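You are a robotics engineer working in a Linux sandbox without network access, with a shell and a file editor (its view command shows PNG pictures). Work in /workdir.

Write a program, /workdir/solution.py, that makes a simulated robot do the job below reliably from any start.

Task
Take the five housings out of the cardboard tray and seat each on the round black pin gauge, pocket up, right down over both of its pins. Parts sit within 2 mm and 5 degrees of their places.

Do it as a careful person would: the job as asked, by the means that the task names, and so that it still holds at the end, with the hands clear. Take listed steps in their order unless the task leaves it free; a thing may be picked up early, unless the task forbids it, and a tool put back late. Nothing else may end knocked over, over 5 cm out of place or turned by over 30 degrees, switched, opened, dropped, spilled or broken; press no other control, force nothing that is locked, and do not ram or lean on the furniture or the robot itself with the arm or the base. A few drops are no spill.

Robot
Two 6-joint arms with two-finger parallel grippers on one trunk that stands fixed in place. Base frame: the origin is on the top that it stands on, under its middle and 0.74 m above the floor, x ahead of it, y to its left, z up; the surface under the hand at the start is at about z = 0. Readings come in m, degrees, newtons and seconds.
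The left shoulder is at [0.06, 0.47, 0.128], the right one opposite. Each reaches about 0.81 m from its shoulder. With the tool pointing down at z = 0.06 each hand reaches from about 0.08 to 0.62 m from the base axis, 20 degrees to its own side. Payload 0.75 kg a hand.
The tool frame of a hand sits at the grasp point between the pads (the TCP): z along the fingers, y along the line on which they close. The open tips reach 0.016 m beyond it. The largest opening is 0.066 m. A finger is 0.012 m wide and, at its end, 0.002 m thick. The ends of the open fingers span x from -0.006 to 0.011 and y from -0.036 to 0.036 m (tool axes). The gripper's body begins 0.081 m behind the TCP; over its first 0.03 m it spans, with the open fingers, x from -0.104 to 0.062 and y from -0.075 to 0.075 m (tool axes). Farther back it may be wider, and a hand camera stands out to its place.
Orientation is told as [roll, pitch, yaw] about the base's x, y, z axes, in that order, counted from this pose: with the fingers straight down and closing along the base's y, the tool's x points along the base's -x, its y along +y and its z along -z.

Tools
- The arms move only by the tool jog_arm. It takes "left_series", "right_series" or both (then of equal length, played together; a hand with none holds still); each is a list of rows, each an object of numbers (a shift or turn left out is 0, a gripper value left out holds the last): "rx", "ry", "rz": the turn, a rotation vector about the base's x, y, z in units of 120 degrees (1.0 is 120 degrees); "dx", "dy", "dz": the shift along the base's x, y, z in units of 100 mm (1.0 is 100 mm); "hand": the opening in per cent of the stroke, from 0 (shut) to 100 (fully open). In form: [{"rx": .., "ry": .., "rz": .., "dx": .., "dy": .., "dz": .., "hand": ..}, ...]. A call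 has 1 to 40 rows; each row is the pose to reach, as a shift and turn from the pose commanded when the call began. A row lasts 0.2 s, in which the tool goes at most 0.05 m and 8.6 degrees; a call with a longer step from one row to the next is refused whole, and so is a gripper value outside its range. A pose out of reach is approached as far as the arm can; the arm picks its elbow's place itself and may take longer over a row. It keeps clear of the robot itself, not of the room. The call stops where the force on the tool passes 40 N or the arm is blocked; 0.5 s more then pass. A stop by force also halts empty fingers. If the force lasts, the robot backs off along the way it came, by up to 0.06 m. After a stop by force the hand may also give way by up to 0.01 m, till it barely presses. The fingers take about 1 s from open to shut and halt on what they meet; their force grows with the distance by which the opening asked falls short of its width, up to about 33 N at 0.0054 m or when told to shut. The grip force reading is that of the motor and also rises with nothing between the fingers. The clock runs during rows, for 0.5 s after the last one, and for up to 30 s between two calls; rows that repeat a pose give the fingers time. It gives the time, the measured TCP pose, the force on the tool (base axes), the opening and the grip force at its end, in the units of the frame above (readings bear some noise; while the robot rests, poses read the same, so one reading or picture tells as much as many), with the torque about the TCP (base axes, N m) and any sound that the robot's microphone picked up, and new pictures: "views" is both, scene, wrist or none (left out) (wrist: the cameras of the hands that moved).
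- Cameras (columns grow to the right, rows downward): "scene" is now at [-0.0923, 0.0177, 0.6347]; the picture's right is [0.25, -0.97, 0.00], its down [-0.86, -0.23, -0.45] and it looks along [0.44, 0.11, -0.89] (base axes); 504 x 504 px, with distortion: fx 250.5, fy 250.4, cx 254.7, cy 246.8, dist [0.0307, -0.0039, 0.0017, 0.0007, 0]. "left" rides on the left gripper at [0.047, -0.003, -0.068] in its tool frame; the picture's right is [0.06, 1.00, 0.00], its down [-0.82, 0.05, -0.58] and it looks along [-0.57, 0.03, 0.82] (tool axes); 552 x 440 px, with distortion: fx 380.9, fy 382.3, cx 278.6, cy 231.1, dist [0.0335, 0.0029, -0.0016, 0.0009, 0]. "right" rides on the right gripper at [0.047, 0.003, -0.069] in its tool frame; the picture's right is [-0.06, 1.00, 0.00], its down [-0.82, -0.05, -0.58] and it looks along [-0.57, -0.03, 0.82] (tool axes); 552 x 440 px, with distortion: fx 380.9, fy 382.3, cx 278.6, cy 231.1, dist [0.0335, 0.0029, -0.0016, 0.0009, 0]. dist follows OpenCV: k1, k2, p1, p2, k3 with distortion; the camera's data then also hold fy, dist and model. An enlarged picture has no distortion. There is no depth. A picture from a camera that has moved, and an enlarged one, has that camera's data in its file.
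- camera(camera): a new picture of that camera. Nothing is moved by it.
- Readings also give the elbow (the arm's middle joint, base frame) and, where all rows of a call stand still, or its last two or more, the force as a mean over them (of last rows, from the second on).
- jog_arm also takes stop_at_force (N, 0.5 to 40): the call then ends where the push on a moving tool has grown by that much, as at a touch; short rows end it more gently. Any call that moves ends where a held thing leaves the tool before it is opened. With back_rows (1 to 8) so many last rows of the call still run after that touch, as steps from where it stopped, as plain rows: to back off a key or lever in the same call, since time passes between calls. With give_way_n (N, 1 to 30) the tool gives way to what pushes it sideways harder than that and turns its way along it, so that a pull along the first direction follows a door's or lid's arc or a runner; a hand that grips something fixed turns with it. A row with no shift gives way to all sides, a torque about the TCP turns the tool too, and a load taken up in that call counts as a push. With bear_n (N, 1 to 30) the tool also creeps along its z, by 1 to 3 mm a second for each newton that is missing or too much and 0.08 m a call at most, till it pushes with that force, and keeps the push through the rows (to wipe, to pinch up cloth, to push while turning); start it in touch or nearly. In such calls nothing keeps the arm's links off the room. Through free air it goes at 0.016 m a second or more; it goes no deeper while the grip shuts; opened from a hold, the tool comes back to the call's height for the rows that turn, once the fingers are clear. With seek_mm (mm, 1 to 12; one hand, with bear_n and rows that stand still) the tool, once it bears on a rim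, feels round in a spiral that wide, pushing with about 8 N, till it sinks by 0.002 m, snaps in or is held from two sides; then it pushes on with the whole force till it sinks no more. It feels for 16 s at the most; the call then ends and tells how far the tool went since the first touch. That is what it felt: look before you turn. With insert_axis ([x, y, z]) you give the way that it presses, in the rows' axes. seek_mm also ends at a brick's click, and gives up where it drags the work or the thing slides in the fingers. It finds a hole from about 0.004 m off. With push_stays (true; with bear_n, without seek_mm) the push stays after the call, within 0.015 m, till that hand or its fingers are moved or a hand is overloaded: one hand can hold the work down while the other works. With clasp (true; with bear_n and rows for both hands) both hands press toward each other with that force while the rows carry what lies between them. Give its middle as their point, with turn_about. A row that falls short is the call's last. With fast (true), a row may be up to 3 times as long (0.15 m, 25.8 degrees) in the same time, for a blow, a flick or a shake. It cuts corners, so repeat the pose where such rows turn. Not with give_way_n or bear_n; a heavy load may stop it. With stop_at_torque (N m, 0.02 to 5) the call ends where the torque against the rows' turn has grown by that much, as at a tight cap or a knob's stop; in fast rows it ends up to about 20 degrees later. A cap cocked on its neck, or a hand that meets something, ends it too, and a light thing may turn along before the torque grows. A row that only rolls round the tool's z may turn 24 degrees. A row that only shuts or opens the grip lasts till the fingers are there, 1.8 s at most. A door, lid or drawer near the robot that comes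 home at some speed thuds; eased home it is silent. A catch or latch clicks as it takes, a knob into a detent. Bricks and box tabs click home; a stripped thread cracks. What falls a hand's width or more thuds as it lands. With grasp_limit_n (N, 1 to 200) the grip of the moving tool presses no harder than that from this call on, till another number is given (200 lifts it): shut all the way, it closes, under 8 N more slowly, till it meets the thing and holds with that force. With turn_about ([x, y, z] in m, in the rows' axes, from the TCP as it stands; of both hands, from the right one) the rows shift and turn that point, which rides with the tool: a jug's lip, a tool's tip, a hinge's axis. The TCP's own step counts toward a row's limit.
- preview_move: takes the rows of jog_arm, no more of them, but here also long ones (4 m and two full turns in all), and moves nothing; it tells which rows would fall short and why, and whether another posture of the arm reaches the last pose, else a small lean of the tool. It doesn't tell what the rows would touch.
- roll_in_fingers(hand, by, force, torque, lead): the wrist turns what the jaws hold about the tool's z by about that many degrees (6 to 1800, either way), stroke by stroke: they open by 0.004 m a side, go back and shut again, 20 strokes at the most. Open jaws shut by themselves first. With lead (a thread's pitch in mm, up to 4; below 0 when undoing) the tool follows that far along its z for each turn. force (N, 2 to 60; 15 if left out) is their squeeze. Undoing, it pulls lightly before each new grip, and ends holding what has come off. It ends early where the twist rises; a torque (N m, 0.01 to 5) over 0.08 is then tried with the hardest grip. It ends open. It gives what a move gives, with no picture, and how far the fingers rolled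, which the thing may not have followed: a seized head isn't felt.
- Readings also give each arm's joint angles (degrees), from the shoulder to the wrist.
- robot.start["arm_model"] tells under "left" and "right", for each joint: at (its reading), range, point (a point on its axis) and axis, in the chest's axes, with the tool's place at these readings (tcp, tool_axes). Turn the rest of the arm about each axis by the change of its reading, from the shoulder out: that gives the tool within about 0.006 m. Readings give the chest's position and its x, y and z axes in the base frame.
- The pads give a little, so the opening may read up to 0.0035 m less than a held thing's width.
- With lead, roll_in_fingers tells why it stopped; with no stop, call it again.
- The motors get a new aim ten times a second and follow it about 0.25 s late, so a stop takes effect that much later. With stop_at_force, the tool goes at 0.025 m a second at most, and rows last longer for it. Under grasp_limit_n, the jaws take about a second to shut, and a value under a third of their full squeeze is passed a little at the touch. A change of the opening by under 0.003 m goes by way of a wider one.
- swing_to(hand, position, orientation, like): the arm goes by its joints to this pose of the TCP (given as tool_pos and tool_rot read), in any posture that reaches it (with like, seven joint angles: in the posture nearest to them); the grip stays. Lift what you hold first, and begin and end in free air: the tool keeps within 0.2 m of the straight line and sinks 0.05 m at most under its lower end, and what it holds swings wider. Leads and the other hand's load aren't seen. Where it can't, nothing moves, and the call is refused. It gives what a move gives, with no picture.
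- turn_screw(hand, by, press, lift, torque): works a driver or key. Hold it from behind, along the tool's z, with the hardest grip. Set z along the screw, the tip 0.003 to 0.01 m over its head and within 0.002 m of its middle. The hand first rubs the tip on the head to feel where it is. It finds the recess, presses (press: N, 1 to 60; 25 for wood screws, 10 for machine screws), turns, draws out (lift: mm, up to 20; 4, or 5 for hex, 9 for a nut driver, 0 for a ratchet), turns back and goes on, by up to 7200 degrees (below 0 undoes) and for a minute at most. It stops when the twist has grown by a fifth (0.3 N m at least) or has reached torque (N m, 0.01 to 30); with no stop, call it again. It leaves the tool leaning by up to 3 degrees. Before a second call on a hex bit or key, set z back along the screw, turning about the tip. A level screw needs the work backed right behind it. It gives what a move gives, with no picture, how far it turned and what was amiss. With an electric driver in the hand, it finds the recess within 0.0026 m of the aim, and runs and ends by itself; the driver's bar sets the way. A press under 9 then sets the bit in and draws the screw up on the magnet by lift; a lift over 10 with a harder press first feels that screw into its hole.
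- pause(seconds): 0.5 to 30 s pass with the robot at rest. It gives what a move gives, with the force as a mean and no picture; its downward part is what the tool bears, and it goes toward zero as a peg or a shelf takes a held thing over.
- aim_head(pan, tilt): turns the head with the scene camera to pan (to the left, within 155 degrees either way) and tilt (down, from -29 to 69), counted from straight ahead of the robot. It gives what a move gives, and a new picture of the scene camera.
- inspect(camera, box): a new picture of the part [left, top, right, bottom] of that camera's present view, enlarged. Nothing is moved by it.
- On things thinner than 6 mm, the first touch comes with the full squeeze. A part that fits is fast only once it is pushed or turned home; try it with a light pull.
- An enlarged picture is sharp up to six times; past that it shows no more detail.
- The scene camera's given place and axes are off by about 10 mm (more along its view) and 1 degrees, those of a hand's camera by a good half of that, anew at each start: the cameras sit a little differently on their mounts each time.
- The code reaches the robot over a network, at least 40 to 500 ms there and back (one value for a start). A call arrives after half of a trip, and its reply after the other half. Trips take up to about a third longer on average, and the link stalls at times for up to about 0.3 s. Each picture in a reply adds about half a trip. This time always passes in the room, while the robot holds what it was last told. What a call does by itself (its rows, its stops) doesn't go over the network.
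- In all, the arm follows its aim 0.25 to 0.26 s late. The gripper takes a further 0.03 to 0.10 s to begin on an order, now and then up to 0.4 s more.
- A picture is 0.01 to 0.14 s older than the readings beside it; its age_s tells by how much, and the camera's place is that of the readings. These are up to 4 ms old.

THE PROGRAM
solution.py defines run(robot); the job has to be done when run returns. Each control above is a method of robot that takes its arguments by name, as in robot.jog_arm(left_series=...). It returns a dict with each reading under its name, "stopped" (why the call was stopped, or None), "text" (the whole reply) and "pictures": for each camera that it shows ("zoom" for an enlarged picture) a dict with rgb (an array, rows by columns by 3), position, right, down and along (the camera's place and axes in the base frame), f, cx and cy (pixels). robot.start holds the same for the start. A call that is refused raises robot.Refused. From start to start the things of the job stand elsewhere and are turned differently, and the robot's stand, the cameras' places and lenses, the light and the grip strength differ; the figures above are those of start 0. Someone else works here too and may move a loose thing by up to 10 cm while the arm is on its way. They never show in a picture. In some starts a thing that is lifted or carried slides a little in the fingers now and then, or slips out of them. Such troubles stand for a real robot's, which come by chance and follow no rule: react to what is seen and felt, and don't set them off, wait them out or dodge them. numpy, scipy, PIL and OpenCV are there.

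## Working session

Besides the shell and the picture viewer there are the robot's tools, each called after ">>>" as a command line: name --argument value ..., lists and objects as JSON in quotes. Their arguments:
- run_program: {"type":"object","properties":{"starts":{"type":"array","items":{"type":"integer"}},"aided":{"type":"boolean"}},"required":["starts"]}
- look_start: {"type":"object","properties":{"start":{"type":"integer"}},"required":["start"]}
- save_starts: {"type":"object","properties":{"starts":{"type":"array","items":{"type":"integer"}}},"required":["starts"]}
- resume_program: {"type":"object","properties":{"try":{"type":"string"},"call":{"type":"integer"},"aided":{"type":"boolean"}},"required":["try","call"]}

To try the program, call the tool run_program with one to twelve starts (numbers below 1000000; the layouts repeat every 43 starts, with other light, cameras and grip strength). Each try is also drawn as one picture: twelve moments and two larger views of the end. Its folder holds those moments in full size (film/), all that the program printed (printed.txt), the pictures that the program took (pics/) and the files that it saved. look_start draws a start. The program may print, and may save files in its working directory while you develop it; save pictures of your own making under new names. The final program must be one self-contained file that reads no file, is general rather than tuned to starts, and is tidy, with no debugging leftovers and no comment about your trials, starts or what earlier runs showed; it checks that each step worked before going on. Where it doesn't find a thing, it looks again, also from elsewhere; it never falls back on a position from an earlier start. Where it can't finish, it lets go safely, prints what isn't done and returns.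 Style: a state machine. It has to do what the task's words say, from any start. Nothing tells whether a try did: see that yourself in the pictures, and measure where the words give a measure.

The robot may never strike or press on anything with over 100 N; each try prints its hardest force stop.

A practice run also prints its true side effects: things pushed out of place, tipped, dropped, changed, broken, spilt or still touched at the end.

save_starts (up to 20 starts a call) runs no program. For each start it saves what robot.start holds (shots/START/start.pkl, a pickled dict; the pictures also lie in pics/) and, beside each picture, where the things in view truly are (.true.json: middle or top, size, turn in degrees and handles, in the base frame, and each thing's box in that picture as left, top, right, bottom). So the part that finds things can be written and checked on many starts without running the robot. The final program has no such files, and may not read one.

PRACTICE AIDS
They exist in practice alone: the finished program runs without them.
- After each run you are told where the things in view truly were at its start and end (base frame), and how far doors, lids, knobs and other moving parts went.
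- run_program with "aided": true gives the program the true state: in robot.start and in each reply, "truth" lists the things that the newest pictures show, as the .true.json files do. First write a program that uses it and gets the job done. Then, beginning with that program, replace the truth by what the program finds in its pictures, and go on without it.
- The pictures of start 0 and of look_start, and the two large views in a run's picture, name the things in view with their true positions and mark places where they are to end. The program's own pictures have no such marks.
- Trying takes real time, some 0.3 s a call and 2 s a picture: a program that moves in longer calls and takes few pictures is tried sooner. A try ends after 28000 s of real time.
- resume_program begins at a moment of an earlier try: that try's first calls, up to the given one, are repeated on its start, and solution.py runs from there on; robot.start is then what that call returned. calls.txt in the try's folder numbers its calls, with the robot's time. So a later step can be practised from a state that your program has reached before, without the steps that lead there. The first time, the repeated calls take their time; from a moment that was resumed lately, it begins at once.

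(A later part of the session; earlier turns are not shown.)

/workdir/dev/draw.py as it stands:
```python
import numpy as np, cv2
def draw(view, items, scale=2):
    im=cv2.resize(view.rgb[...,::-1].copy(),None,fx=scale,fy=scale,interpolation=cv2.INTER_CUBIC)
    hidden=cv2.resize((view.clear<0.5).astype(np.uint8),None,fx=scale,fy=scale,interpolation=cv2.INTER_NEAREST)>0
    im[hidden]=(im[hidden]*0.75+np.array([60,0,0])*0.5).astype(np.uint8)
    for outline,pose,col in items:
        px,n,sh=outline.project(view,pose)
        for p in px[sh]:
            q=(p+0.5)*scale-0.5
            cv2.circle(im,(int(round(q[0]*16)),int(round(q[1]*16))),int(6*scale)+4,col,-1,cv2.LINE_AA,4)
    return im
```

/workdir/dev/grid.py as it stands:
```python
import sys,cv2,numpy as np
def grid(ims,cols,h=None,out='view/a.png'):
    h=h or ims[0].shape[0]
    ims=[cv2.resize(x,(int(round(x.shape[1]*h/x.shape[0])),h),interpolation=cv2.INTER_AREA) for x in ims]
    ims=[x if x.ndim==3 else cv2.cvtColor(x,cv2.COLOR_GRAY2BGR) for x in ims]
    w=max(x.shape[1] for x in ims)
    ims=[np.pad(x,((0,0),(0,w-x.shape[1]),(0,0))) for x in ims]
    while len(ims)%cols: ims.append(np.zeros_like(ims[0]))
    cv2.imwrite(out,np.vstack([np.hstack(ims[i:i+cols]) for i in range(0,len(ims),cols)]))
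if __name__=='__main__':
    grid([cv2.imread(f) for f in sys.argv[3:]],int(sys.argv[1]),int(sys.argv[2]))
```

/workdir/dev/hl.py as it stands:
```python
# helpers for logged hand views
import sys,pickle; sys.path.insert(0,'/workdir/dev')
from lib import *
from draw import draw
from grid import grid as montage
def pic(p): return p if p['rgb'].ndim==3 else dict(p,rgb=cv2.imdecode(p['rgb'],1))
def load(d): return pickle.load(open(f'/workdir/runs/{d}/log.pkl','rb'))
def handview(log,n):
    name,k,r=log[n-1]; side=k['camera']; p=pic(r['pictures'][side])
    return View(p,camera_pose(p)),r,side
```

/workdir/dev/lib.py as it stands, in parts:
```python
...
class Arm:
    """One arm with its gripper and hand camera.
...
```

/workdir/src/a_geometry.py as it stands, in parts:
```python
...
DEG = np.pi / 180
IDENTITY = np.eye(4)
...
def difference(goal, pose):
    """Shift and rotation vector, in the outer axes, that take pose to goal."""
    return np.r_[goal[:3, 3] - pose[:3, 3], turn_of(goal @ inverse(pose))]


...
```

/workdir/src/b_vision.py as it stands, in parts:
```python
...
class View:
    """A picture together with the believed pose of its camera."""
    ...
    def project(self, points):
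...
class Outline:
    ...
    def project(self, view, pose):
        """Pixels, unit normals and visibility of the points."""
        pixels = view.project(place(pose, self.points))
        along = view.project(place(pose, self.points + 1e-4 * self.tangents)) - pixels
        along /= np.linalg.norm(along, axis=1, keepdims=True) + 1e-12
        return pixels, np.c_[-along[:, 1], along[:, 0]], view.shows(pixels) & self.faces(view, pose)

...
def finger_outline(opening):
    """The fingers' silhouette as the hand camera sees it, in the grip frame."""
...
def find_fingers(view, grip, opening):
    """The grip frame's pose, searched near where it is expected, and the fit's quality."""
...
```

View /workdir/view/a.png

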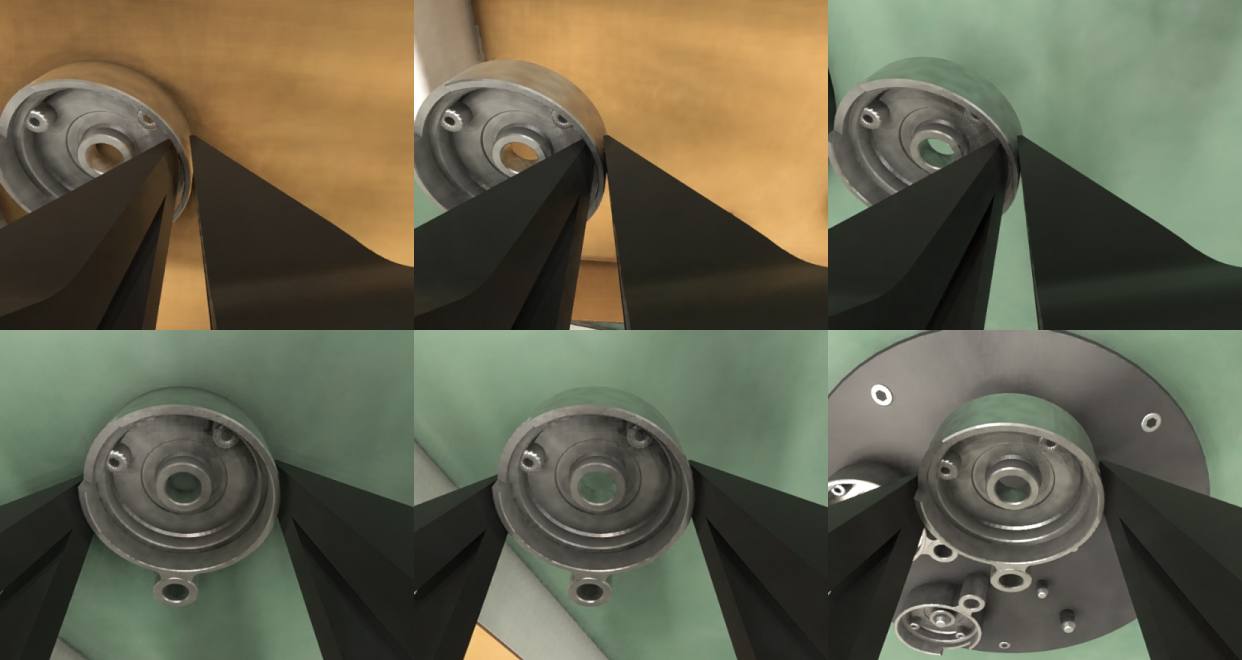

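>>> run_program --starts '[313,314,315,316,317,318,319,320,321,322,323,324]'

```text
start 313: the program ran to its end; ended at 692 s after 381 calls; force stops 0; side effects: none; picture: runs/033_start313/film.png
truly, at the start (base frame, m): deburred housing middle [0.291, 0.319, 0.012], turned -70.0 degrees; deburred housing middle [0.392, 0.242, 0.012], turned -49.0 degrees; deburred housing middle [0.144, 0.163, 0.009], turned 33.0 degrees; deburred housing middle [0.374, 0.1, 0.012], turned 10.0 degrees; deburred housing middle [0.314, -0.004, 0.012], turned 10.0 degrees; tagged cardboard tray middle [0.34, 0.145, 0.026], turned 0.0 degrees; gauging leaflet middle [0.586, -0.209, 0.133], turned -94.0 degrees
truly, at the end (base frame, m): deburred housing middle [0.349, -0.178, 0.027], turned -108.0 degrees; deburred housing middle [0.39, -0.235, 0.027], turned 180.0 degrees; deburred housing middle [0.282, -0.2, 0.027], turned -36.0 degrees; deburred housing middle [0.349, -0.292, 0.027], turned 108.0 degrees; deburred housing middle [0.282, -0.27, 0.027], turned 36.0 degrees; tagged cardboard tray middle [0.34, 0.145, 0.026], turned 0.0 degrees; gauging leaflet middle [0.586, -0.209, 0.133], turned -94.0 degrees
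take: the housing is no longer where it was
All housings are seated.

start 314: the program ran to its end; ended at 907 s after 496 calls; force stops 0; side effects: none; picture: runs/033_start314/film.png
truly, at the start (base frame, m): deburred housing middle [0.251, 0.293, 0.012], turned 116.0 degrees; deburred housing middle [0.334, 0.196, 0.012], turned -74.0 degrees; deburred housing middle [0.224, 0.075, 0.012], turned -112.0 degrees; deburred housing middle [0.354, 0.062, 0.012], turned -41.0 degrees; deburred housing middle [0.238, -0.032, 0.012], turned 96.0 degrees; gauging leaflet middle [0.559, -0.128, 0.133], turned -94.0 degrees; tagged cardboard tray middle [0.267, 0.139, 0.026], turned 10.0 degrees
truly, at the end (base frame, m): deburred housing middle [0.348, -0.178, 0.027], turned -108.0 degrees; deburred housing middle [0.39, -0.235, 0.027], turned -180.0 degrees; deburred housing middle [0.282, -0.2, 0.027], turned -36.0 degrees; deburred housing middle [0.349, -0.292, 0.027], turned 108.0 degrees; deburred housing middle [0.282, -0.27, 0.027], turned 36.0 degrees; tagged cardboard tray middle [0.268, 0.139, 0.026], turned 10.0 degrees; gauging leaflet middle [0.559, -0.128, 0.133], turned -94.0 degrees
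take: the housing is no longer where it was
carry: the left arm stopped: stopped in row 15 (left hand): the held thing left the tool; the commanded pose is now the measured one
carry: the right arm stopped: stopped in row 12 (right hand): the held thing left the tool; the commanded pose is now the measured one
carry: the right arm stopped: stopped in row 11 (right hand): the held thing left the tool; the commanded pose is now the measured one
carry: the right arm stopped: stopped in row 9 (right hand): the held thing left the tool; the commanded pose is now the measured one
carry: the left arm stopped: stopped in row 9 (left hand): the held thing left the tool; the commanded pose is now the measured one
All housings are seated.

start 315: the program ran to its end; ended at 646 s after 378 calls; force stops 0; side effects: none; picture: runs/033_start315/film.png
truly, at the start (base frame, m): deburred housing middle [0.324, 0.371, 0.012], turned -102.0 degrees; deburred housing middle [0.411, 0.286, 0.012], turned -114.0 degrees; deburred housing middle [0.316, 0.206, 0.012], turned 1.0 degrees; deburred housing middle [0.408, 0.141, 0.012], turned 131.0 degrees; deburred housing middle [0.389, 0.038, 0.012], turned 127.0 degrees; tagged cardboard tray middle [0.381, 0.218, 0.026], turned 1.0 degrees; gauging leaflet middle [0.604, -0.027, 0.133], turned -91.0 degrees
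truly, at the end (base frame, m): deburred housing middle [0.299, -0.128, 0.027], turned -108.0 degrees; deburred housing middle [0.34, -0.185, 0.027], turned -180.0 degrees; deburred housing middle [0.232, -0.15, 0.027], turned -36.0 degrees; deburred housing middle [0.299, -0.242, 0.027], turned 108.0 degrees; deburred housing middle [0.231, -0.22, 0.027], turned 36.0 degrees; tagged cardboard tray middle [0.38, 0.218, 0.026], turned 1.0 degrees
take: the housing is no longer where it was
All housings are seated.

start 316: the program ran to its end; ended at 769 s after 389 calls; force stops 0; side effects: none; picture: runs/033_start316/film.png
truly, at the start (base frame, m): deburred housing middle [0.252, 0.346, 0.012], turned 9.0 degrees; deburred housing middle [0.394, 0.24, 0.012], turned -40.0 degrees; deburred housing middle [0.288, 0.204, 0.012], turned 78.0 degrees; deburred housing middle [0.376, 0.107, 0.012], turned 103.0 degrees; deburred housing middle [0.286, 0.004, 0.012], turned -151.0 degrees; tagged cardboard tray middle [0.325, 0.194, 0.026], turned 8.0 degrees; gauging leaflet middle [0.599, -0.109, 0.133], turned -96.0 degrees
truly, at the end (base frame, m): deburred housing middle [0.349, -0.178, 0.027], turned -108.0 degrees; deburred housing middle [0.39, -0.235, 0.027], turned -179.0 degrees; deburred housing middle [0.282, -0.2, 0.027], turned -36.0 degrees; deburred housing middle [0.349, -0.292, 0.027], turned 108.0 degrees; deburred housing middle [0.281, -0.27, 0.027], turned 36.0 degrees; tagged cardboard tray middle [0.325, 0.194, 0.026], turned 8.0 degrees
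All housings are seated.

start 317: the program ran to its end; ended at 671 s after 352 calls; force stops 0; side effects: none; picture: runs/033_start317/film.png
truly, at the start (base frame, m): deburred housing middle [0.189, 0.258, 0.012], turned -5.0 degrees; deburred housing middle [0.296, 0.188, 0.012], turned -102.0 degrees; deburred housing middle [0.205, 0.138, 0.012], turned -102.0 degrees; deburred housing middle [0.352, 0.0, 0.012], turned -44.0 degrees; deburred housing middle [0.258, -0.055, 0.012], turned -63.0 degrees; tagged cardboard tray middle [0.281, 0.115, 0.026], turned 13.0 degrees; gauging leaflet middle [0.613, -0.059, 0.133], turned -93.0 degrees
truly, at the end (base frame, m): deburred housing middle [0.349, -0.178, 0.027], turned -108.0 degrees; deburred housing middle [0.39, -0.235, 0.027], turned 180.0 degrees; deburred housing middle [0.281, -0.199, 0.027], turned -36.0 degrees; deburred housing middle [0.282, -0.27, 0.027], turned 36.0 degrees; deburred housing middle [0.349, -0.292, 0.027], turned 108.0 degrees; tagged cardboard tray middle [0.281, 0.115, 0.026], turned 13.0 degrees
All housings are seated.

start 318: the program ran to its end; ended at 1098 s after 587 calls; force stops 0; side effects: none; picture: runs/033_start318/film.png
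truly, at the start (base frame, m): deburred housing middle [0.291, 0.307, 0.012], turned 82.0 degrees; deburred housing middle [0.38, 0.249, 0.012], turned -112.0 degrees; deburred housing middle [0.316, 0.193, 0.012], turned 73.0 degrees; deburred housing middle [0.385, 0.087, 0.012], turned 112.0 degrees; deburred housing middle [0.179, -0.045, 0.009], turned -33.0 degrees; tagged cardboard tray middle [0.352, 0.18, 0.026], turned 3.0 degrees; gauging leaflet middle [0.616, -0.146, 0.133], turned -92.0 degrees
truly, at the end (base frame, m): deburred housing middle [0.349, -0.178, 0.027], turned -108.0 degrees; deburred housing middle [0.39, -0.235, 0.027], turned 180.0 degrees; deburred housing middle [0.282, -0.2, 0.027], turned -36.0 degrees; deburred housing middle [0.349, -0.292, 0.027], turned 108.0 degrees; deburred housing middle [0.282, -0.27, 0.027], turned 36.0 degrees; tagged cardboard tray middle [0.352, 0.18, 0.026], turned 3.0 degrees; gauging leaflet middle [0.616, -0.146, 0.133], turned -92.0 degrees
carry: the left arm stopped: stopped in row 12 (left hand): the held thing left the tool; the commanded pose is now the measured one
carry: the left arm stopped: stopped in row 10 (left hand): the held thing left the tool; the commanded pose is now the measured one
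carry: the right arm stopped: stopped in row 11 (right hand): the held thing left the tool; the commanded pose is now the measured one
carry: the right arm stopped: stopped in row 16 (right hand): the held thing left the tool; the commanded pose is now the measured one
carry: the right arm stopped: stopped in row 11 (right hand): the held thing left the tool; the commanded pose is now the measured one
carry: the right arm stopped: stopped in row 12 (right hand): the held thing left the tool; the commanded pose is now the measured one
All housings are seated.

start 319: the program ran to its end; ended at 662 s after 347 calls; force stops 0; side effects: none; picture: runs/033_start319/film.png
truly, at the start (base frame, m): deburred housing middle [0.307, 0.313, 0.012], turned 93.0 degrees; deburred housing middle [0.403, 0.195, 0.012], turned -98.0 degrees; deburred housing middle [0.326, 0.18, 0.012], turned 62.0 degrees; deburred housing middle [0.375, 0.081, 0.012], turned 122.0 degrees; deburred housing middle [0.313, 0.017, 0.012], turned 2.0 degrees; tagged cardboard tray middle [0.359, 0.161, 0.026], turned -8.0 degrees; gauging leaflet middle [0.651, -0.036, 0.133], turned -90.0 degrees
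truly, at the end (base frame, m): deburred housing middle [0.349, -0.178, 0.027], turned -108.0 degrees; deburred housing middle [0.39, -0.235, 0.027], turned 180.0 degrees; deburred housing middle [0.282, -0.2, 0.027], turned -36.0 degrees; deburred housing middle [0.348, -0.292, 0.027], turned 108.0 degrees; deburred housing middle [0.282, -0.27, 0.027], turned 36.0 degrees; tagged cardboard tray middle [0.359, 0.161, 0.026], turned -8.0 degrees
All housings are seated.

start 320: the program ran to its end; ended at 814 s after 411 calls; force stops 0; side effects: none; picture: runs/033_start320/film.png
truly, at the start (base frame, m): deburred housing middle [0.353, 0.302, 0.012], turned 48.0 degrees; deburred housing middle [0.421, 0.202, 0.012], turned 73.0 degrees; deburred housing middle [0.29, 0.169, 0.012], turned -67.0 degrees; deburred housing middle [0.4, 0.118, 0.012], turned 85.0 degrees; deburred housing middle [0.364, 0.02, 0.012], turned -10.0 degrees; tagged cardboard tray middle [0.36, 0.186, 0.026], turned -12.0 degrees; gauging leaflet middle [0.65, -0.035, 0.133], turned -91.0 degrees
truly, at the end (base frame, m): deburred housing middle [0.348, -0.178, 0.027], turned -108.0 degrees; deburred housing middle [0.389, -0.235, 0.027], turned -180.0 degrees; deburred housing middle [0.282, -0.2, 0.027], turned -36.0 degrees; deburred housing middle [0.348, -0.292, 0.027], turned 108.0 degrees; deburred housing middle [0.282, -0.27, 0.027], turned 36.0 degrees; tagged cardboard tray middle [0.36, 0.186, 0.026], turned -12.0 degrees
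carry: the right arm stopped: stopped in row 12 (right hand): the held thing left the tool; the commanded pose is now the measured one
All housings are seated.

start 321: the program ran to its end; ended at 770 s after 430 calls; force stops 0; side effects: none; picture: runs/033_start321/film.png
truly, at the start (base frame, m): deburred housing middle [0.311, 0.315, 0.012], turned 0.0 degrees; deburred housing middle [0.424, 0.225, 0.012], turned 17.0 degrees; deburred housing middle [0.298, 0.139, 0.012], turned -85.0 degrees; deburred housing middle [0.408, 0.074, 0.012], turned 139.0 degrees; deburred housing middle [0.387, -0.038, 0.012], turned -61.0 degrees; tagged cardboard tray middle [0.37, 0.146, 0.026], turned 9.0 degrees; gauging leaflet middle [0.651, -0.126, 0.133], turned -86.0 degrees
truly, at the end (base frame, m): deburred housing middle [0.349, -0.178, 0.027], turned -108.0 degrees; deburred housing middle [0.39, -0.235, 0.027], turned 180.0 degrees; deburred housing middle [0.282, -0.2, 0.027], turned -36.0 degrees; deburred housing middle [0.349, -0.292, 0.027], turned 108.0 degrees; deburred housing middle [0.282, -0.27, 0.027], turned 36.0 degrees; tagged cardboard tray middle [0.37, 0.146, 0.026], turned 9.0 degrees
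carry: the right arm stopped: stopped in row 10 (right hand): the held thing left the tool; the commanded pose is now the measured one
carry: the left arm stopped: stopped in row 10 (left hand): the held thing left the tool; the commanded pose is now the measured one
All housings are seated.

start 322: the program ran to its end; ended at 741 s after 392 calls; force stops 0; side effects: none; picture: runs/033_start322/film.png
truly, at the start (base frame, m): deburred housing middle [0.244, 0.282, 0.012], turned 1.0 degrees; deburred housing middle [0.335, 0.209, 0.012], turned -120.0 degrees; deburred housing middle [0.264, 0.162, 0.012], turned 65.0 degrees; deburred housing middle [0.349, 0.088, 0.012], turned 88.0 degrees; deburred housing middle [0.22, -0.005, 0.012], turned -48.0 degrees; gauging leaflet middle [0.574, -0.043, 0.133], turned -91.0 degrees; tagged cardboard tray middle [0.298, 0.144, 0.026], turned -5.0 degrees
truly, at the end (base frame, m): deburred housing middle [0.349, -0.178, 0.027], turned -108.0 degrees; deburred housing middle [0.39, -0.235, 0.027], turned 180.0 degrees; deburred housing middle [0.282, -0.2, 0.027], turned -36.0 degrees; deburred housing middle [0.348, -0.292, 0.027], turned 108.0 degrees; deburred housing middle [0.282, -0.27, 0.027], turned 36.0 degrees; tagged cardboard tray middle [0.298, 0.144, 0.026], turned -5.0 degrees
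All housings are seated.

start 323: the program ran to its end; ended at 945 s after 520 calls; force stops 0; side effects: none; picture: runs/033_start323/film.png
truly, at the start (base frame, m): deburred housing middle [0.213, 0.277, 0.012], turned -53.0 degrees; deburred housing middle [0.301, 0.2, 0.012], turned -87.0 degrees; deburred housing middle [0.219, 0.18, 0.012], turned 62.0 degrees; deburred housing middle [0.267, 0.081, 0.012], turned 122.0 degrees; deburred housing middle [0.169, -0.009, 0.012], turned -9.0 degrees; tagged cardboard tray middle [0.251, 0.161, 0.026], turned -8.0 degrees; gauging leaflet middle [0.568, -0.074, 0.133], turned -83.0 degrees
truly, at the end (base frame, m): deburred housing middle [0.349, -0.178, 0.027], turned -108.0 degrees; deburred housing middle [0.39, -0.235, 0.027], turned 180.0 degrees; deburred housing middle [0.282, -0.2, 0.027], turned -36.0 degrees; deburred housing middle [0.349, -0.292, 0.027], turned 108.0 degrees; deburred housing middle [0.282, -0.27, 0.027], turned 36.0 degrees; tagged cardboard tray middle [0.252, 0.16, 0.026], turned -8.0 degrees
take: the housing is no longer where it was
carry: the right arm stopped: stopped in row 15 (right hand): the held thing left the tool; the commanded pose is now the measured one
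carry: the right arm stopped: stopped in row 12 (right hand): the held thing left the tool; the commanded pose is now the measured one
All housings are seated.

start 324: the program ran to its end; ended at 813 s after 375 calls; force stops 0; side effects: none; picture: runs/033_start324/film.png
truly, at the start (base frame, m): deburred housing middle [0.244, 0.335, 0.012], turned 23.0 degrees; deburred housing middle [0.318, 0.245, 0.012], turned -112.0 degrees; deburred housing middle [0.237, 0.182, 0.012], turned 101.0 degrees; deburred housing middle [0.335, 0.059, 0.012], turned -125.0 degrees; deburred housing middle [0.223, 0.01, 0.012], turned -91.0 degrees; gauging leaflet middle [0.572, -0.166, 0.133], turned -96.0 degrees; tagged cardboard tray middle [0.29, 0.176, 0.026], turned 3.0 degrees
truly, at the end (base frame, m): deburred housing middle [0.349, -0.178, 0.027], turned -108.0 degrees; deburred housing middle [0.39, -0.235, 0.027], turned -180.0 degrees; deburred housing middle [0.282, -0.2, 0.027], turned -36.0 degrees; deburred housing middle [0.348, -0.292, 0.027], turned 108.0 degrees; deburred housing middle [0.282, -0.27, 0.027], turned 36.0 degrees; tagged cardboard tray middle [0.29, 0.176, 0.026], turned 3.0 degrees; gauging leaflet middle [0.572, -0.166, 0.133], turned -96.0 degrees
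All housings are seated.
```

>>> run_program --starts '[325,326,327,328,329,330,331,332,333,334,335,336]'

```text
start 325: the program ran to its end; ended at 719 s after 401 calls; force stops 0; side effects: none; picture: runs/034_start325/film.png
truly, at the start (base frame, m): deburred housing middle [0.282, 0.294, 0.012], turned 84.0 degrees; deburred housing middle [0.31, 0.182, 0.012], turned -116.0 degrees; deburred housing middle [0.215, 0.162, 0.012], turned -17.0 degrees; deburred housing middle [0.303, 0.038, 0.012], turned 129.0 degrees; deburred housing middle [0.249, -0.033, 0.012], turned 9.0 degrees; tagged cardboard tray middle [0.277, 0.115, 0.026], turned -1.0 degrees; gauging leaflet middle [0.596, -0.102, 0.133], turned -86.0 degrees
truly, at the end (base frame, m): deburred housing middle [0.349, -0.178, 0.027], turned -108.0 degrees; deburred housing middle [0.39, -0.235, 0.027], turned -179.0 degrees; deburred housing middle [0.282, -0.2, 0.027], turned -36.0 degrees; deburred housing middle [0.349, -0.292, 0.027], turned 108.0 degrees; deburred housing middle [0.282, -0.271, 0.027], turned 36.0 degrees; tagged cardboard tray middle [0.278, 0.114, 0.026], turned -1.0 degrees
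carry: the right arm stopped: stopped in row 12 (right hand): the held thing left the tool; the commanded pose is now the measured one
take: the housing is no longer where it was
All housings are seated.

start 326: the program ran to its end; ended at 708 s after 402 calls; force stops 0; side effects: none; picture: runs/034_start326/film.png
truly, at the start (base frame, m): deburred housing middle [0.328, 0.306, 0.012], turned -19.0 degrees; deburred housing middle [0.383, 0.227, 0.012], turned -114.0 degrees; deburred housing middle [0.289, 0.133, 0.012], turned 101.0 degrees; deburred housing middle [0.381, 0.083, 0.012], turned 131.0 degrees; deburred housing middle [0.362, -0.013, 0.012], turned -113.0 degrees; tagged cardboard tray middle [0.353, 0.159, 0.026], turned 1.0 degrees; gauging leaflet middle [0.647, -0.165, 0.133], turned -93.0 degrees
truly, at the end (base frame, m): deburred housing middle [0.349, -0.178, 0.027], turned -108.0 degrees; deburred housing middle [0.39, -0.235, 0.027], turned -180.0 degrees; deburred housing middle [0.282, -0.2, 0.027], turned -36.0 degrees; deburred housing middle [0.349, -0.292, 0.027], turned 108.0 degrees; deburred housing middle [0.282, -0.27, 0.027], turned 36.0 degrees; tagged cardboard tray middle [0.353, 0.159, 0.026], turned 1.0 degrees
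carry: the right arm stopped: stopped in row 9 (right hand): the held thing left the tool; the commanded pose is now the measured one
take: the housing is no longer where it was
All housings are seated.

start 327: the program ran to its end; ended at 1942 s after 854 calls; force stops 5, the hardest at 44 N; side effects: none; picture: runs/034_start327/film.png
truly, at the start (base frame, m): deburred housing middle [0.147, 0.241, 0.012], turned 154.0 degrees; deburred housing middle [0.251, 0.24, 0.012], turned -82.0 degrees; deburred housing middle [0.175, 0.137, 0.012], turned 83.0 degrees; deburred housing middle [0.223, 0.057, 0.012], turned -164.0 degrees; deburred housing middle [0.222, -0.012, 0.012], turned -165.0 degrees; tagged cardboard tray middle [0.212, 0.13, 0.026], turned 13.0 degrees; gauging leaflet middle [0.622, -0.172, 0.133], turned -92.0 degrees
truly, at the end (base frame, m): deburred housing middle [0.161, 0.276, 0.012], turned 156.0 degrees; deburred housing middle [0.266, 0.278, 0.012], turned -80.0 degrees; deburred housing middle [0.193, 0.172, 0.012], turned 85.0 degrees; deburred housing middle [0.243, 0.094, 0.012], turned -163.0 degrees; deburred housing middle [0.116, -0.076, 0.009], turned 38.0 degrees; tagged cardboard tray middle [0.231, 0.166, 0.026], turned 15.0 degrees; gauging leaflet middle [0.622, -0.172, 0.133], turned -92.0 degrees
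take: the housing is no longer where it was
take: the fingers do not get down around the housing
take: the fingers do not get down around the housing
take: the fingers do not get down around the housing
take: the fingers do not get down around the housing
take: the fingers do not get down around the housing
take: the fingers do not get down around the housing
take: the fingers do not get down around the housing
take: the fingers do not get down around the housing
take: the fingers do not get down around the housing
take: the fingers do not get down around the housing
take: the fingers do not get down around the housing
take: the right arm stopped: stopped in row 4 (right hand): the force on the tool passed its limit at 42 N (the readings are from after the stop); the commanded pose is now the measured one
take: the right arm stopped: stopped in row 5 (right hand): the force on the tool passed its limit at 40 N (the readings are from after the stop); the commanded pose is now the measured one
take: the right arm stopped: stopped in row 4 (right hand): the force on the tool passed its limit at 44 N (the readings are from after the stop); the commanded pose is now the measured one
take: the fingers do not get down around the housing
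take: the right arm stopped: stopped in row 4 (right hand): the force on the tool passed its limit at 40 N (the readings are from after the stop); the commanded pose is now the measured one
take: the fingers do not get down around the housing
take: the right arm stopped: stopped in row 4 (right hand): the force on the tool passed its limit at 42 N (the readings are from after the stop); the commanded pose is now the measured one
take: the fingers do not get down around the housing
Not done: 5 of the 5 housings not seated.

start 328: the program ran to its end; ended at 640 s after 348 calls; force stops 0; side effects: none; picture: runs/034_start328/film.png
truly, at the start (base frame, m): deburred housing middle [0.396, 0.314, 0.012], turned -137.0 degrees; deburred housing middle [0.475, 0.181, 0.012], turned 8.0 degrees; deburred housing middle [0.354, 0.122, 0.012], turned -121.0 degrees; deburred housing middle [0.461, 0.069, 0.012], turned 132.0 degrees; deburred housing middle [0.405, -0.031, 0.012], turned 112.0 degrees; tagged cardboard tray middle [0.431, 0.144, 0.026], turned 2.0 degrees; gauging leaflet middle [0.665, -0.116, 0.133], turned -91.0 degrees
truly, at the end (base frame, m): deburred housing middle [0.349, -0.178, 0.027], turned -108.0 degrees; deburred housing middle [0.39, -0.235, 0.027], turned 180.0 degrees; deburred housing middle [0.282, -0.2, 0.027], turned -36.0 degrees; deburred housing middle [0.349, -0.292, 0.027], turned 108.0 degrees; deburred housing middle [0.282, -0.27, 0.027], turned 36.0 degrees; tagged cardboard tray middle [0.431, 0.144, 0.026], turned 2.0 degrees
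All housings are seated.

start 329: the program ran to its end; ended at 810 s after 476 calls; force stops 0; side effects: none; picture: runs/034_start329/film.png
truly, at the start (base frame, m): deburred housing middle [0.325, 0.396, 0.012], turned 73.0 degrees; deburred housing middle [0.356, 0.276, 0.012], turned -115.0 degrees; deburred housing middle [0.266, 0.265, 0.012], turned 56.0 degrees; deburred housing middle [0.39, 0.172, 0.012], turned 23.0 degrees; deburred housing middle [0.073, 0.071, 0.009], turned -87.0 degrees; tagged cardboard tray middle [0.324, 0.209, 0.026], turned 0.0 degrees; gauging leaflet middle [0.587, -0.187, 0.133], turned -83.0 degrees
truly, at the end (base frame, m): deburred housing middle [0.34, -0.185, 0.027], turned 180.0 degrees; deburred housing middle [0.299, -0.128, 0.027], turned -107.0 degrees; deburred housing middle [0.232, -0.149, 0.027], turned -36.0 degrees; deburred housing middle [0.299, -0.242, 0.027], turned 108.0 degrees; deburred housing middle [0.232, -0.22, 0.027], turned 36.0 degrees; tagged cardboard tray middle [0.324, 0.208, 0.026], turned 0.0 degrees; gauging leaflet middle [0.587, -0.187, 0.133], turned -83.0 degrees
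take: the housing is no longer where it was
carry: the left arm stopped: stopped in row 11 (left hand): the held thing left the tool; the commanded pose is now the measured one
carry: the left arm stopped: stopped in row 13 (left hand): the held thing left the tool; the commanded pose is now the measured one
carry: the right arm stopped: stopped in row 15 (right hand): the held thing left the tool; the commanded pose is now the measured one
All housings are seated.

start 330: the program ran to its end; ended at 855 s after 379 calls; force stops 0; side effects: none; picture: runs/034_start330/film.png
truly, at the start (base frame, m): deburred housing middle [0.279, 0.284, 0.012], turned -33.0 degrees; deburred housing middle [0.313, 0.194, 0.012], turned -128.0 degrees; deburred housing middle [0.22, 0.186, 0.012], turned -92.0 degrees; deburred housing middle [0.276, 0.055, 0.012], turned 117.0 degrees; deburred housing middle [0.208, -0.003, 0.012], turned -3.0 degrees; tagged cardboard tray middle [0.267, 0.135, 0.026], turned -13.0 degrees; gauging leaflet middle [0.579, -0.09, 0.133], turned -87.0 degrees
truly, at the end (base frame, m): deburred housing middle [0.348, -0.178, 0.027], turned -108.0 degrees; deburred housing middle [0.282, -0.2, 0.027], turned -36.0 degrees; deburred housing middle [0.39, -0.235, 0.027], turned 180.0 degrees; deburred housing middle [0.349, -0.292, 0.027], turned 108.0 degrees; deburred housing middle [0.282, -0.27, 0.027], turned 36.0 degrees; tagged cardboard tray middle [0.267, 0.135, 0.026], turned -13.0 degrees
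carry: the right arm stopped: stopped in row 14 (right hand): the held thing left the tool; the commanded pose is now the measured one
take: the housing is no longer where it was
All housings are seated.

start 331: the program ran to its end; ended at 720 s after 373 calls; force stops 0; side effects: none; picture: runs/034_start331/film.png
truly, at the start (base frame, m): deburred housing middle [0.299, 0.266, 0.012], turned -16.0 degrees; deburred housing middle [0.358, 0.19, 0.012], turned -111.0 degrees; deburred housing middle [0.275, 0.141, 0.012], turned 3.0 degrees; deburred housing middle [0.388, 0.098, 0.012], turned -63.0 degrees; deburred housing middle [0.282, -0.07, 0.012], turned -156.0 degrees; tagged cardboard tray middle [0.332, 0.12, 0.026], turned 4.0 degrees; gauging leaflet middle [0.58, -0.127, 0.133], turned -94.0 degrees
truly, at the end (base frame, m): deburred housing middle [0.299, -0.178, 0.027], turned -108.0 degrees; deburred housing middle [0.34, -0.235, 0.027], turned 180.0 degrees; deburred housing middle [0.232, -0.2, 0.027], turned -36.0 degrees; deburred housing middle [0.299, -0.292, 0.027], turned 108.0 degrees; deburred housing middle [0.232, -0.27, 0.027], turned 36.0 degrees; tagged cardboard tray middle [0.332, 0.12, 0.026], turned 4.0 degrees; gauging leaflet middle [0.58, -0.127, 0.133], turned -94.0 degrees
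All housings are seated.

start 332: the program ran to its end; ended at 880 s after 388 calls; force stops 0; side effects: none; picture: runs/034_start332/film.png
truly, at the start (base frame, m): deburred housing middle [0.334, 0.321, 0.012], turned -34.0 degrees; deburred housing middle [0.384, 0.211, 0.012], turned -113.0 degrees; deburred housing middle [0.327, 0.094, 0.012], turned 72.0 degrees; deburred housing middle [0.426, 0.075, 0.012], turned -23.0 degrees; deburred housing middle [0.092, 0.0, 0.009], turned -101.0 degrees; tagged cardboard tray middle [0.355, 0.143, 0.026], turned 2.0 degrees; gauging leaflet middle [0.614, -0.143, 0.133], turned -89.0 degrees
truly, at the end (base frame, m): deburred housing middle [0.349, -0.178, 0.027], turned -108.0 degrees; deburred housing middle [0.39, -0.235, 0.027], turned 179.0 degrees; deburred housing middle [0.282, -0.27, 0.027], turned 36.0 degrees; deburred housing middle [0.349, -0.292, 0.027], turned 108.0 degrees; deburred housing middle [0.282, -0.2, 0.027], turned -36.0 degrees; tagged cardboard tray middle [0.355, 0.143, 0.026], turned 2.0 degrees; gauging leaflet middle [0.614, -0.143, 0.133], turned -89.0 degrees
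take: the housing is no longer where it was
take: the fingers do not get down around the housing
All housings are seated.

start 333: the program ran to its end; ended at 685 s after 376 calls; force stops 0; side effects: none; picture: runs/034_start333/film.png
truly, at the start (base frame, m): deburred housing middle [0.304, 0.317, 0.012], turned -165.0 degrees; deburred housing middle [0.357, 0.239, 0.012], turned -109.0 degrees; deburred housing middle [0.271, 0.185, 0.012], turned 157.0 degrees; deburred housing middle [0.367, 0.095, 0.012], turned 136.0 degrees; deburred housing middle [0.322, 0.018, 0.012], turned 16.0 degrees; tagged cardboard tray middle [0.332, 0.169, 0.026], turned 6.0 degrees; gauging leaflet middle [0.631, -0.155, 0.133], turned -95.0 degrees
truly, at the end (base frame, m): deburred housing middle [0.348, -0.178, 0.027], turned -108.0 degrees; deburred housing middle [0.39, -0.235, 0.027], turned -179.0 degrees; deburred housing middle [0.282, -0.2, 0.027], turned -36.0 degrees; deburred housing middle [0.349, -0.292, 0.027], turned 108.0 degrees; deburred housing middle [0.281, -0.27, 0.027], turned 36.0 degrees; tagged cardboard tray middle [0.332, 0.169, 0.026], turned 6.0 degrees; gauging leaflet middle [0.631, -0.155, 0.133], turned -95.0 degrees
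carry: the right arm stopped: stopped in row 15 (right hand): the held thing left the tool; the commanded pose is now the measured one
All housings are seated.

start 334: the program ran to its end; ended at 711 s after 403 calls; force stops 0; side effects: none; picture: runs/034_start334/film.png
truly, at the start (base frame, m): deburred housing middle [0.285, 0.311, 0.012], turned -84.0 degrees; deburred housing middle [0.41, 0.273, 0.012], turned -67.0 degrees; deburred housing middle [0.303, 0.227, 0.012], turned 76.0 degrees; deburred housing middle [0.374, 0.142, 0.012], turned 136.0 degrees; deburred housing middle [0.328, 0.065, 0.012], turned 16.0 degrees; tagged cardboard tray middle [0.34, 0.215, 0.026], turned 6.0 degrees; gauging leaflet middle [0.59, -0.115, 0.133], turned -89.0 degrees
truly, at the end (base frame, m): deburred housing middle [0.349, -0.128, 0.027], turned -108.0 degrees; deburred housing middle [0.39, -0.185, 0.027], turned 180.0 degrees; deburred housing middle [0.282, -0.15, 0.027], turned -36.0 degrees; deburred housing middle [0.348, -0.242, 0.027], turned 108.0 degrees; deburred housing middle [0.281, -0.22, 0.027], turned 36.0 degrees; tagged cardboard tray middle [0.34, 0.215, 0.026], turned 6.0 degrees; sensor board middle [0.278, -0.828, 0.006], turned 50.0 degrees
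carry: the left arm stopped: stopped in row 9 (left hand): the held thing left the tool; the commanded pose is now the measured one
take: the housing is no longer where it was
All housings are seated.

start 335: the program ran to its end; ended at 783 s after 449 calls; force stops 0; side effects: none; picture: runs/034_start335/film.png
truly, at the start (base frame, m): deburred housing middle [0.253, 0.335, 0.012], turned 84.0 degrees; deburred housing middle [0.406, 0.203, 0.009], turned 115.0 degrees; deburred housing middle [0.24, 0.227, 0.012], turned 94.0 degrees; deburred housing middle [0.274, 0.092, 0.012], turned 116.0 degrees; deburred housing middle [0.206, 0.034, 0.012], turned -4.0 degrees; tagged cardboard tray middle [0.266, 0.172, 0.026], turned -14.0 degrees; gauging leaflet middle [0.623, -0.124, 0.133], turned -88.0 degrees
truly, at the end (base frame, m): deburred housing middle [0.349, -0.178, 0.027], turned -108.0 degrees; deburred housing middle [0.282, -0.2, 0.027], turned -36.0 degrees; deburred housing middle [0.39, -0.235, 0.027], turned 180.0 degrees; deburred housing middle [0.349, -0.292, 0.027], turned 108.0 degrees; deburred housing middle [0.282, -0.27, 0.027], turned 36.0 degrees; tagged cardboard tray middle [0.267, 0.172, 0.026], turned -14.0 degrees
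take: the housing is no longer where it was
carry: the left arm stopped: stopped in row 9 (left hand): the held thing left the tool; the commanded pose is now the measured one
carry: the right arm stopped: stopped in row 15 (right hand): the held thing left the tool; the commanded pose is now the measured one
All housings are seated.

start 336: the program ran to its end; ended at 795 s after 404 calls; force stops 0; side effects: none; picture: runs/034_start336/film.png
truly, at the start (base frame, m): deburred housing middle [0.411, 0.347, 0.012], turned 113.0 degrees; deburred housing middle [0.444, 0.248, 0.012], turned -112.0 degrees; deburred housing middle [0.38, 0.192, 0.012], turned 73.0 degrees; deburred housing middle [0.486, 0.15, 0.012], turned -71.0 degrees; deburred housing middle [0.434, -0.006, 0.012], turned -123.0 degrees; tagged cardboard tray middle [0.416, 0.179, 0.026], turned 3.0 degrees; gauging leaflet middle [0.662, -0.107, 0.133], turned -92.0 degrees
truly, at the end (base frame, m): deburred housing middle [0.349, -0.178, 0.027], turned -108.0 degrees; deburred housing middle [0.39, -0.235, 0.027], turned 180.0 degrees; deburred housing middle [0.282, -0.2, 0.027], turned -36.0 degrees; deburred housing middle [0.349, -0.292, 0.027], turned 108.0 degrees; deburred housing middle [0.282, -0.27, 0.027], turned 36.0 degrees; tagged cardboard tray middle [0.416, 0.179, 0.026], turned 3.0 degrees
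take: the housing is no longer where it was
carry: the left arm stopped: stopped in row 25 (left hand): the held thing left the tool; the commanded pose is now the measured one
carry: the left arm stopped: stopped in row 12 (left hand): the held thing left the tool; the commanded pose is now the measured one
All housings are seated.
```

View /workdir/runs/034_start327/film.png

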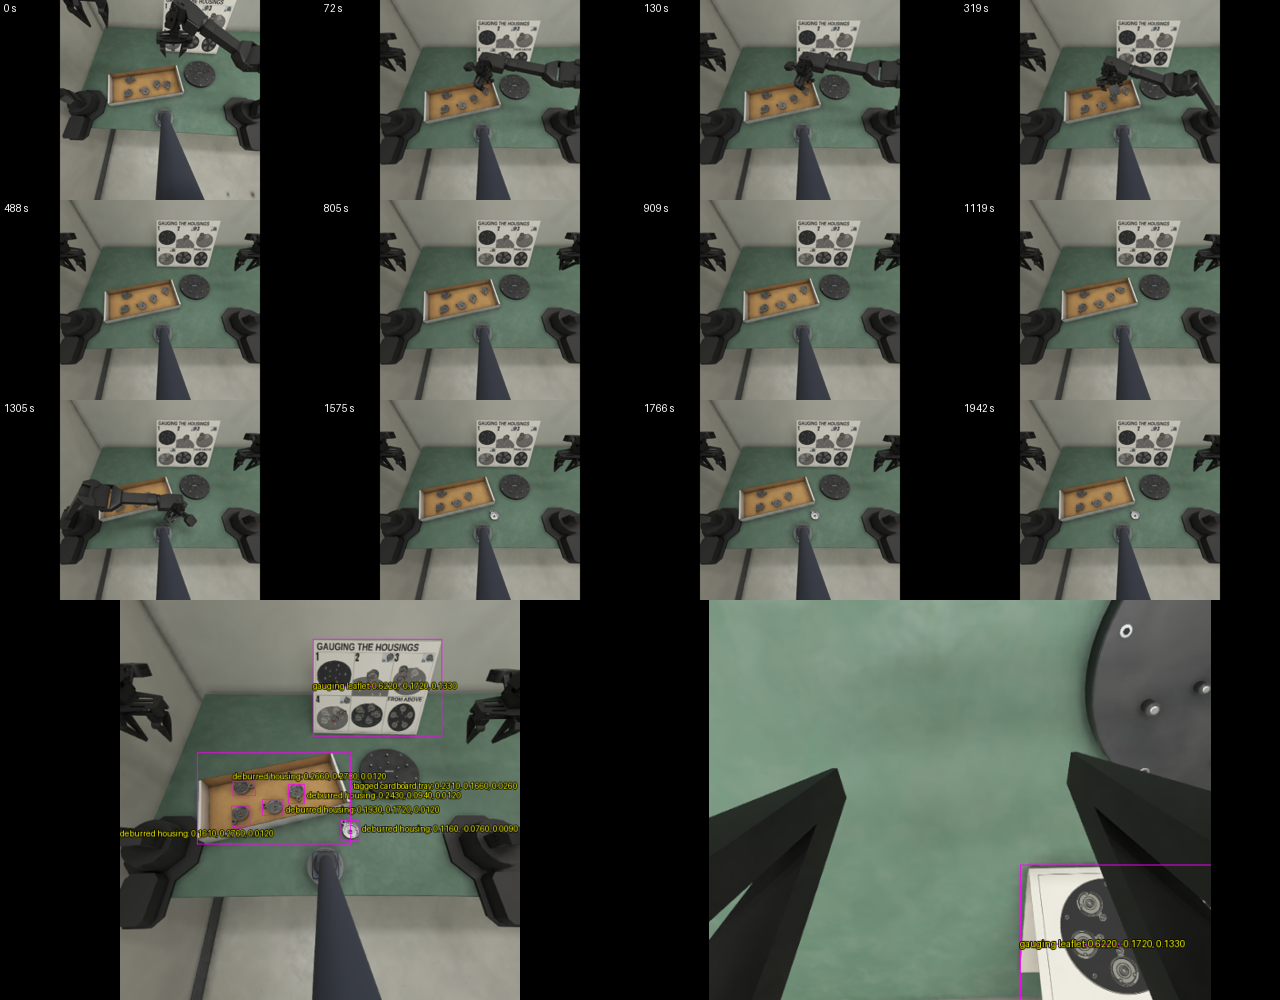

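```bash
cd /workdir; python3 - <<'E'
L=[l.split() for l in open('runs/034_start327/calls.txt')]
s=''.join({'jog_arm':'j','camera':'C','inspect':'i','swing_to':'S','aim_head':'h'}[l[3]] for l in L)
for k in range(0,320,80): print(k+1,s[k:k+80])
E
ls runs/034_start327/pics/*.png | sed 's/.*\///; s/.png//' | sed -n 1,130p | tr '\n' ' '
```

```text
1 SjCSjChCijjCjCiijCjijCjjCjjCiiijjCjijCjijCjijCjijCjijCjijCjijCjijCjijCjijCjijCji
81 jCjijCjijCjijCjijCjijCjijCjijCjijCjijCjijCjijCjijCjijCjijCjjCjjCjjjjCjjjjjCiiijj
161 CjjCjjCjjjjCjjjjjCiiijjCjijCjijCjijCjjijCjijCjijCjijCjijCjijCjijCjijCjijCjijCjij
241 CjijCjjCjCjjjjCjjjjjCiiijjCjjjCjjjCjjjjCjjjjjCiiijjCjjjCjjjjCjjjjCjjjjjjCiiijjCj
000_left 000_right 000_scene 003_left 007_right 008_scene 009_scene 010_zoom 014_right 016_scene 017_zoom 018_zoom 021_right 024_zoom 027_right 031_right 035_scene 036_zoom 037_zoom 038_zoom 042_right 045_zoom 048_right 051_zoom 054_right 057_zoom 060_right 063_zoom 066_right 068_zoom 071_right 073_zoom 076_right 078_zoom 081_right 083_zoom 086_right 088_zoom 091_right 093_zoom 096_right 098_zoom 101_right 103_zoom 106_right 108_zoom 111_right 113_zoom 116_right 118_zoom 120_right 123_zoom 125_right 127_zoom 130_right 132_zoom 134_right 137_zoom 139_right 141_zoom 144_right 146_zoom 148_right 151_zoom 153_right 155_zoom 158_right 160_zoom 162_right 164_zoom 167_right 169_zoom 172_right 175_right 178_right 183_right 190_scene 191_zoom 192_zoom 193_zoom 196_right 199_right 202_right 208_right 214_scene 215_zoom 216_zoom 217_zoom 220_right 222_zoom 224_right 227_zoom 229_right 231_zoom 233_right 237_zoom 239_right 241_zoom 243_right 245_zoom 248_right 250_zoom 252_right 254_zoom 256_right 259_zoom 261_right 263_zoom 265_right 267_zoom 270_right 272_zoom 274_right 276_zoom 278_right 281_zoom 283_right 285_zoom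 287_right 290_right 292_right 298_right 304_scene 305_zoom 306_zoom 307_zoom 310_right 314_right 318_right 323_right 
```

```bash
cd /workdir && P=runs/034_start327/pics; python3 dev/grid.py 4 270 $(for n in 007 014 021 027 042 048 054 060 172 175 178 183; do echo $P/${n}_right.png; done)
```

```text
(no output)
```

View /workdir/view/a.png

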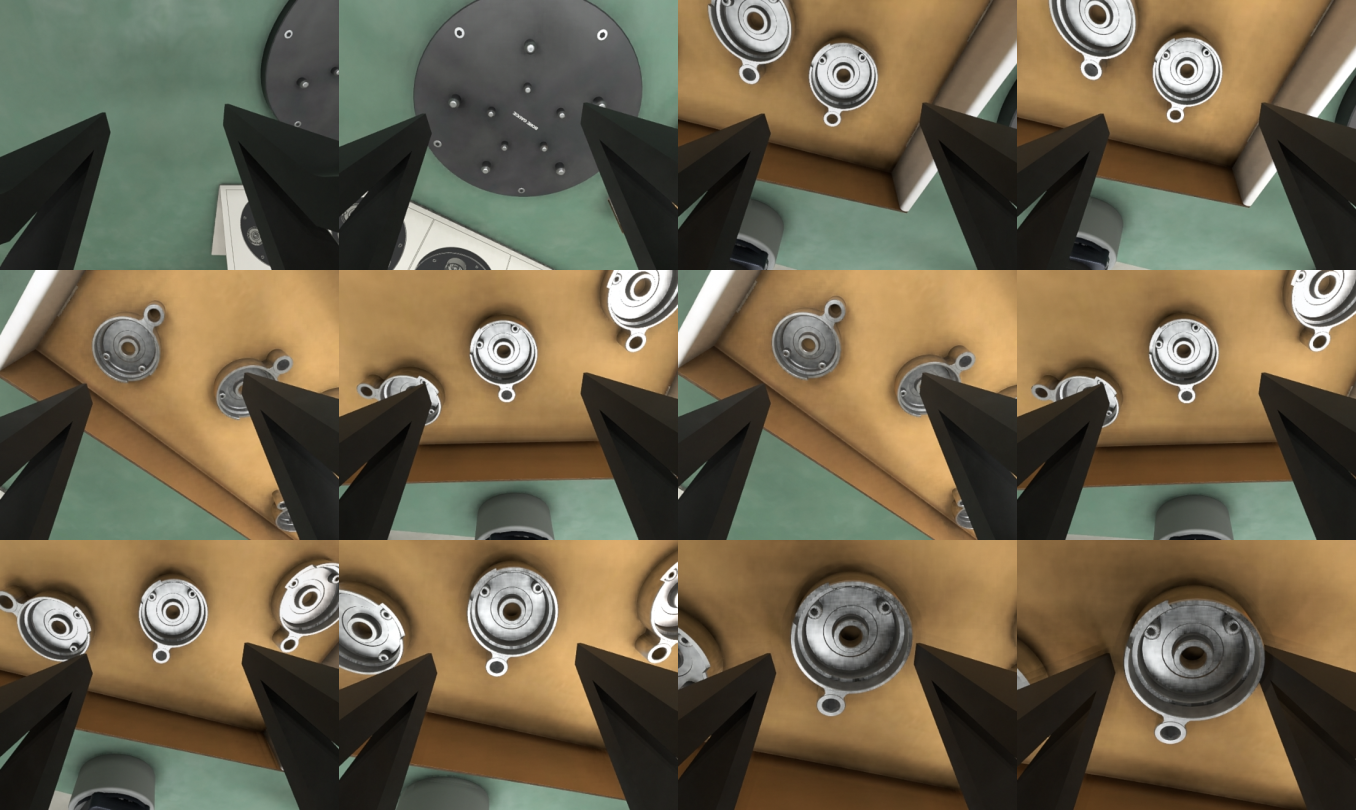

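```bash
cd /workdir/dev && cat ../runs/034_start327/pics/007_right.json; echo; cat > t29.py <<'E'
# finger calibration on saved pictures
from hl import *
import json,glob
np.set_printoptions(precision=1,suppress=True,linewidth=200)
def picture(f):
    p=json.load(open(f[:-4]+'.json')); p['rgb']=cv2.imread(f)[...,::-1].copy(); return p
st=pickle.load(open('/workdir/shots/0/start.pkl','rb'))
print({k:(v if k!='rgb' else 0) for k,v in st['pictures']['right'].items()})
E
python3 t29.py
```

```text
{"position": [0.2605, -0.4375, 0.2796], "right": [0.0587, 0.9982, -0.0052], "down": [0.8304, -0.0459, 0.5553], "along": [0.5541, -0.0369, -0.8316], "f": 380.9, "cx": 278.6, "cy": 231.1, "fy": 382.3, "dist": [0.0335, 0.0029, -0.0016, 0.0009, 0], "model": "radial", "age_s": 0.04}
{'position': array([ 0.3, -0.5,  0.3]), 'right': array([ 0.1,  1. , -0. ]), 'down': array([ 0.8, -0. ,  0.6]), 'along': array([ 0.6, -0. , -0.8]), 'f': 380.9, 'cx': 278.6, 'cy': 231.1, 'fy': 382.3, 'dist': array([ 0.,  0., -0.,  0.,  0.]), 'model': 'radial', 'age_s': 0.022, 'rgb': 0}
```

>>> save_starts --starts '[327,332]'

```text
shots/327: start.pkl, pics/000_scene.true.json, pics/000_right.true.json, pics/000_left.true.json
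shots/332: start.pkl, pics/000_scene.true.json, pics/000_right.true.json, pics/000_left.true.json
```

```bash
cd /workdir/dev && cat > t29.py <<'E'
# finger calibration on saved pictures
from hl import *
import json,glob
np.set_printoptions(precision=1,suppress=True,linewidth=200)
def picture(f):
    p=json.load(open(f[:-4]+'.json')); p['rgb']=cv2.imread(f)[...,::-1].copy(); return p
class Fake:
    def __init__(s,k): s.start=pickle.load(open(f'/workdir/shots/{k}/start.pkl','rb'))
if __name__=='__main__':
  a=Arm(Fake(327),'right'); ims=[]
  for n,w in(('007',0.05),('014',0.066),('021',0.066),('042',0.066),('175',0.061),('178',0.061)):
    v=View(picture(f'/workdir/runs/034_start327/pics/{n}_right.png'),a.lens)
    g,q=find_fingers(v,IDENTITY,w); print(n,difference(g,IDENTITY)*[1e3,1e3,1e3,1/DEG,1/DEG,1/DEG],round(q,2))
    im=v.rgb[...,::-1].copy(); im=np.clip(im*2.0,0,255).astype(np.uint8)
    for p in finger_outline(w).project(v,g)[0]: cv2.circle(im,(int(p[0]*16),int(p[1]*16)),20,(0,0,255),-1,cv2.LINE_AA,4)
    ims.append(im)
  montage(ims[:3:2],2,out='/workdir/view/a.png')
E
python3 t29.py
```

```text
007 [-2.8  0.1 -4.7  0.  -0.1  0. ] 0.66
014 [-6.5 -2.6  3.7  0.4 -0.1 -0.6] 0.97
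021 [-6.5 -2.6  3.7  0.4 -0.1 -0.6] 0.95
042 [-6.5 -2.6  3.7  0.4 -0.1 -0.6] 0.93
175 [-6.5 -2.6  3.7  0.4 -0.1 -0.6] 0.97
178 [-6.5 -2.6  3.7  0.4 -0.1 -0.6] 0.99
```

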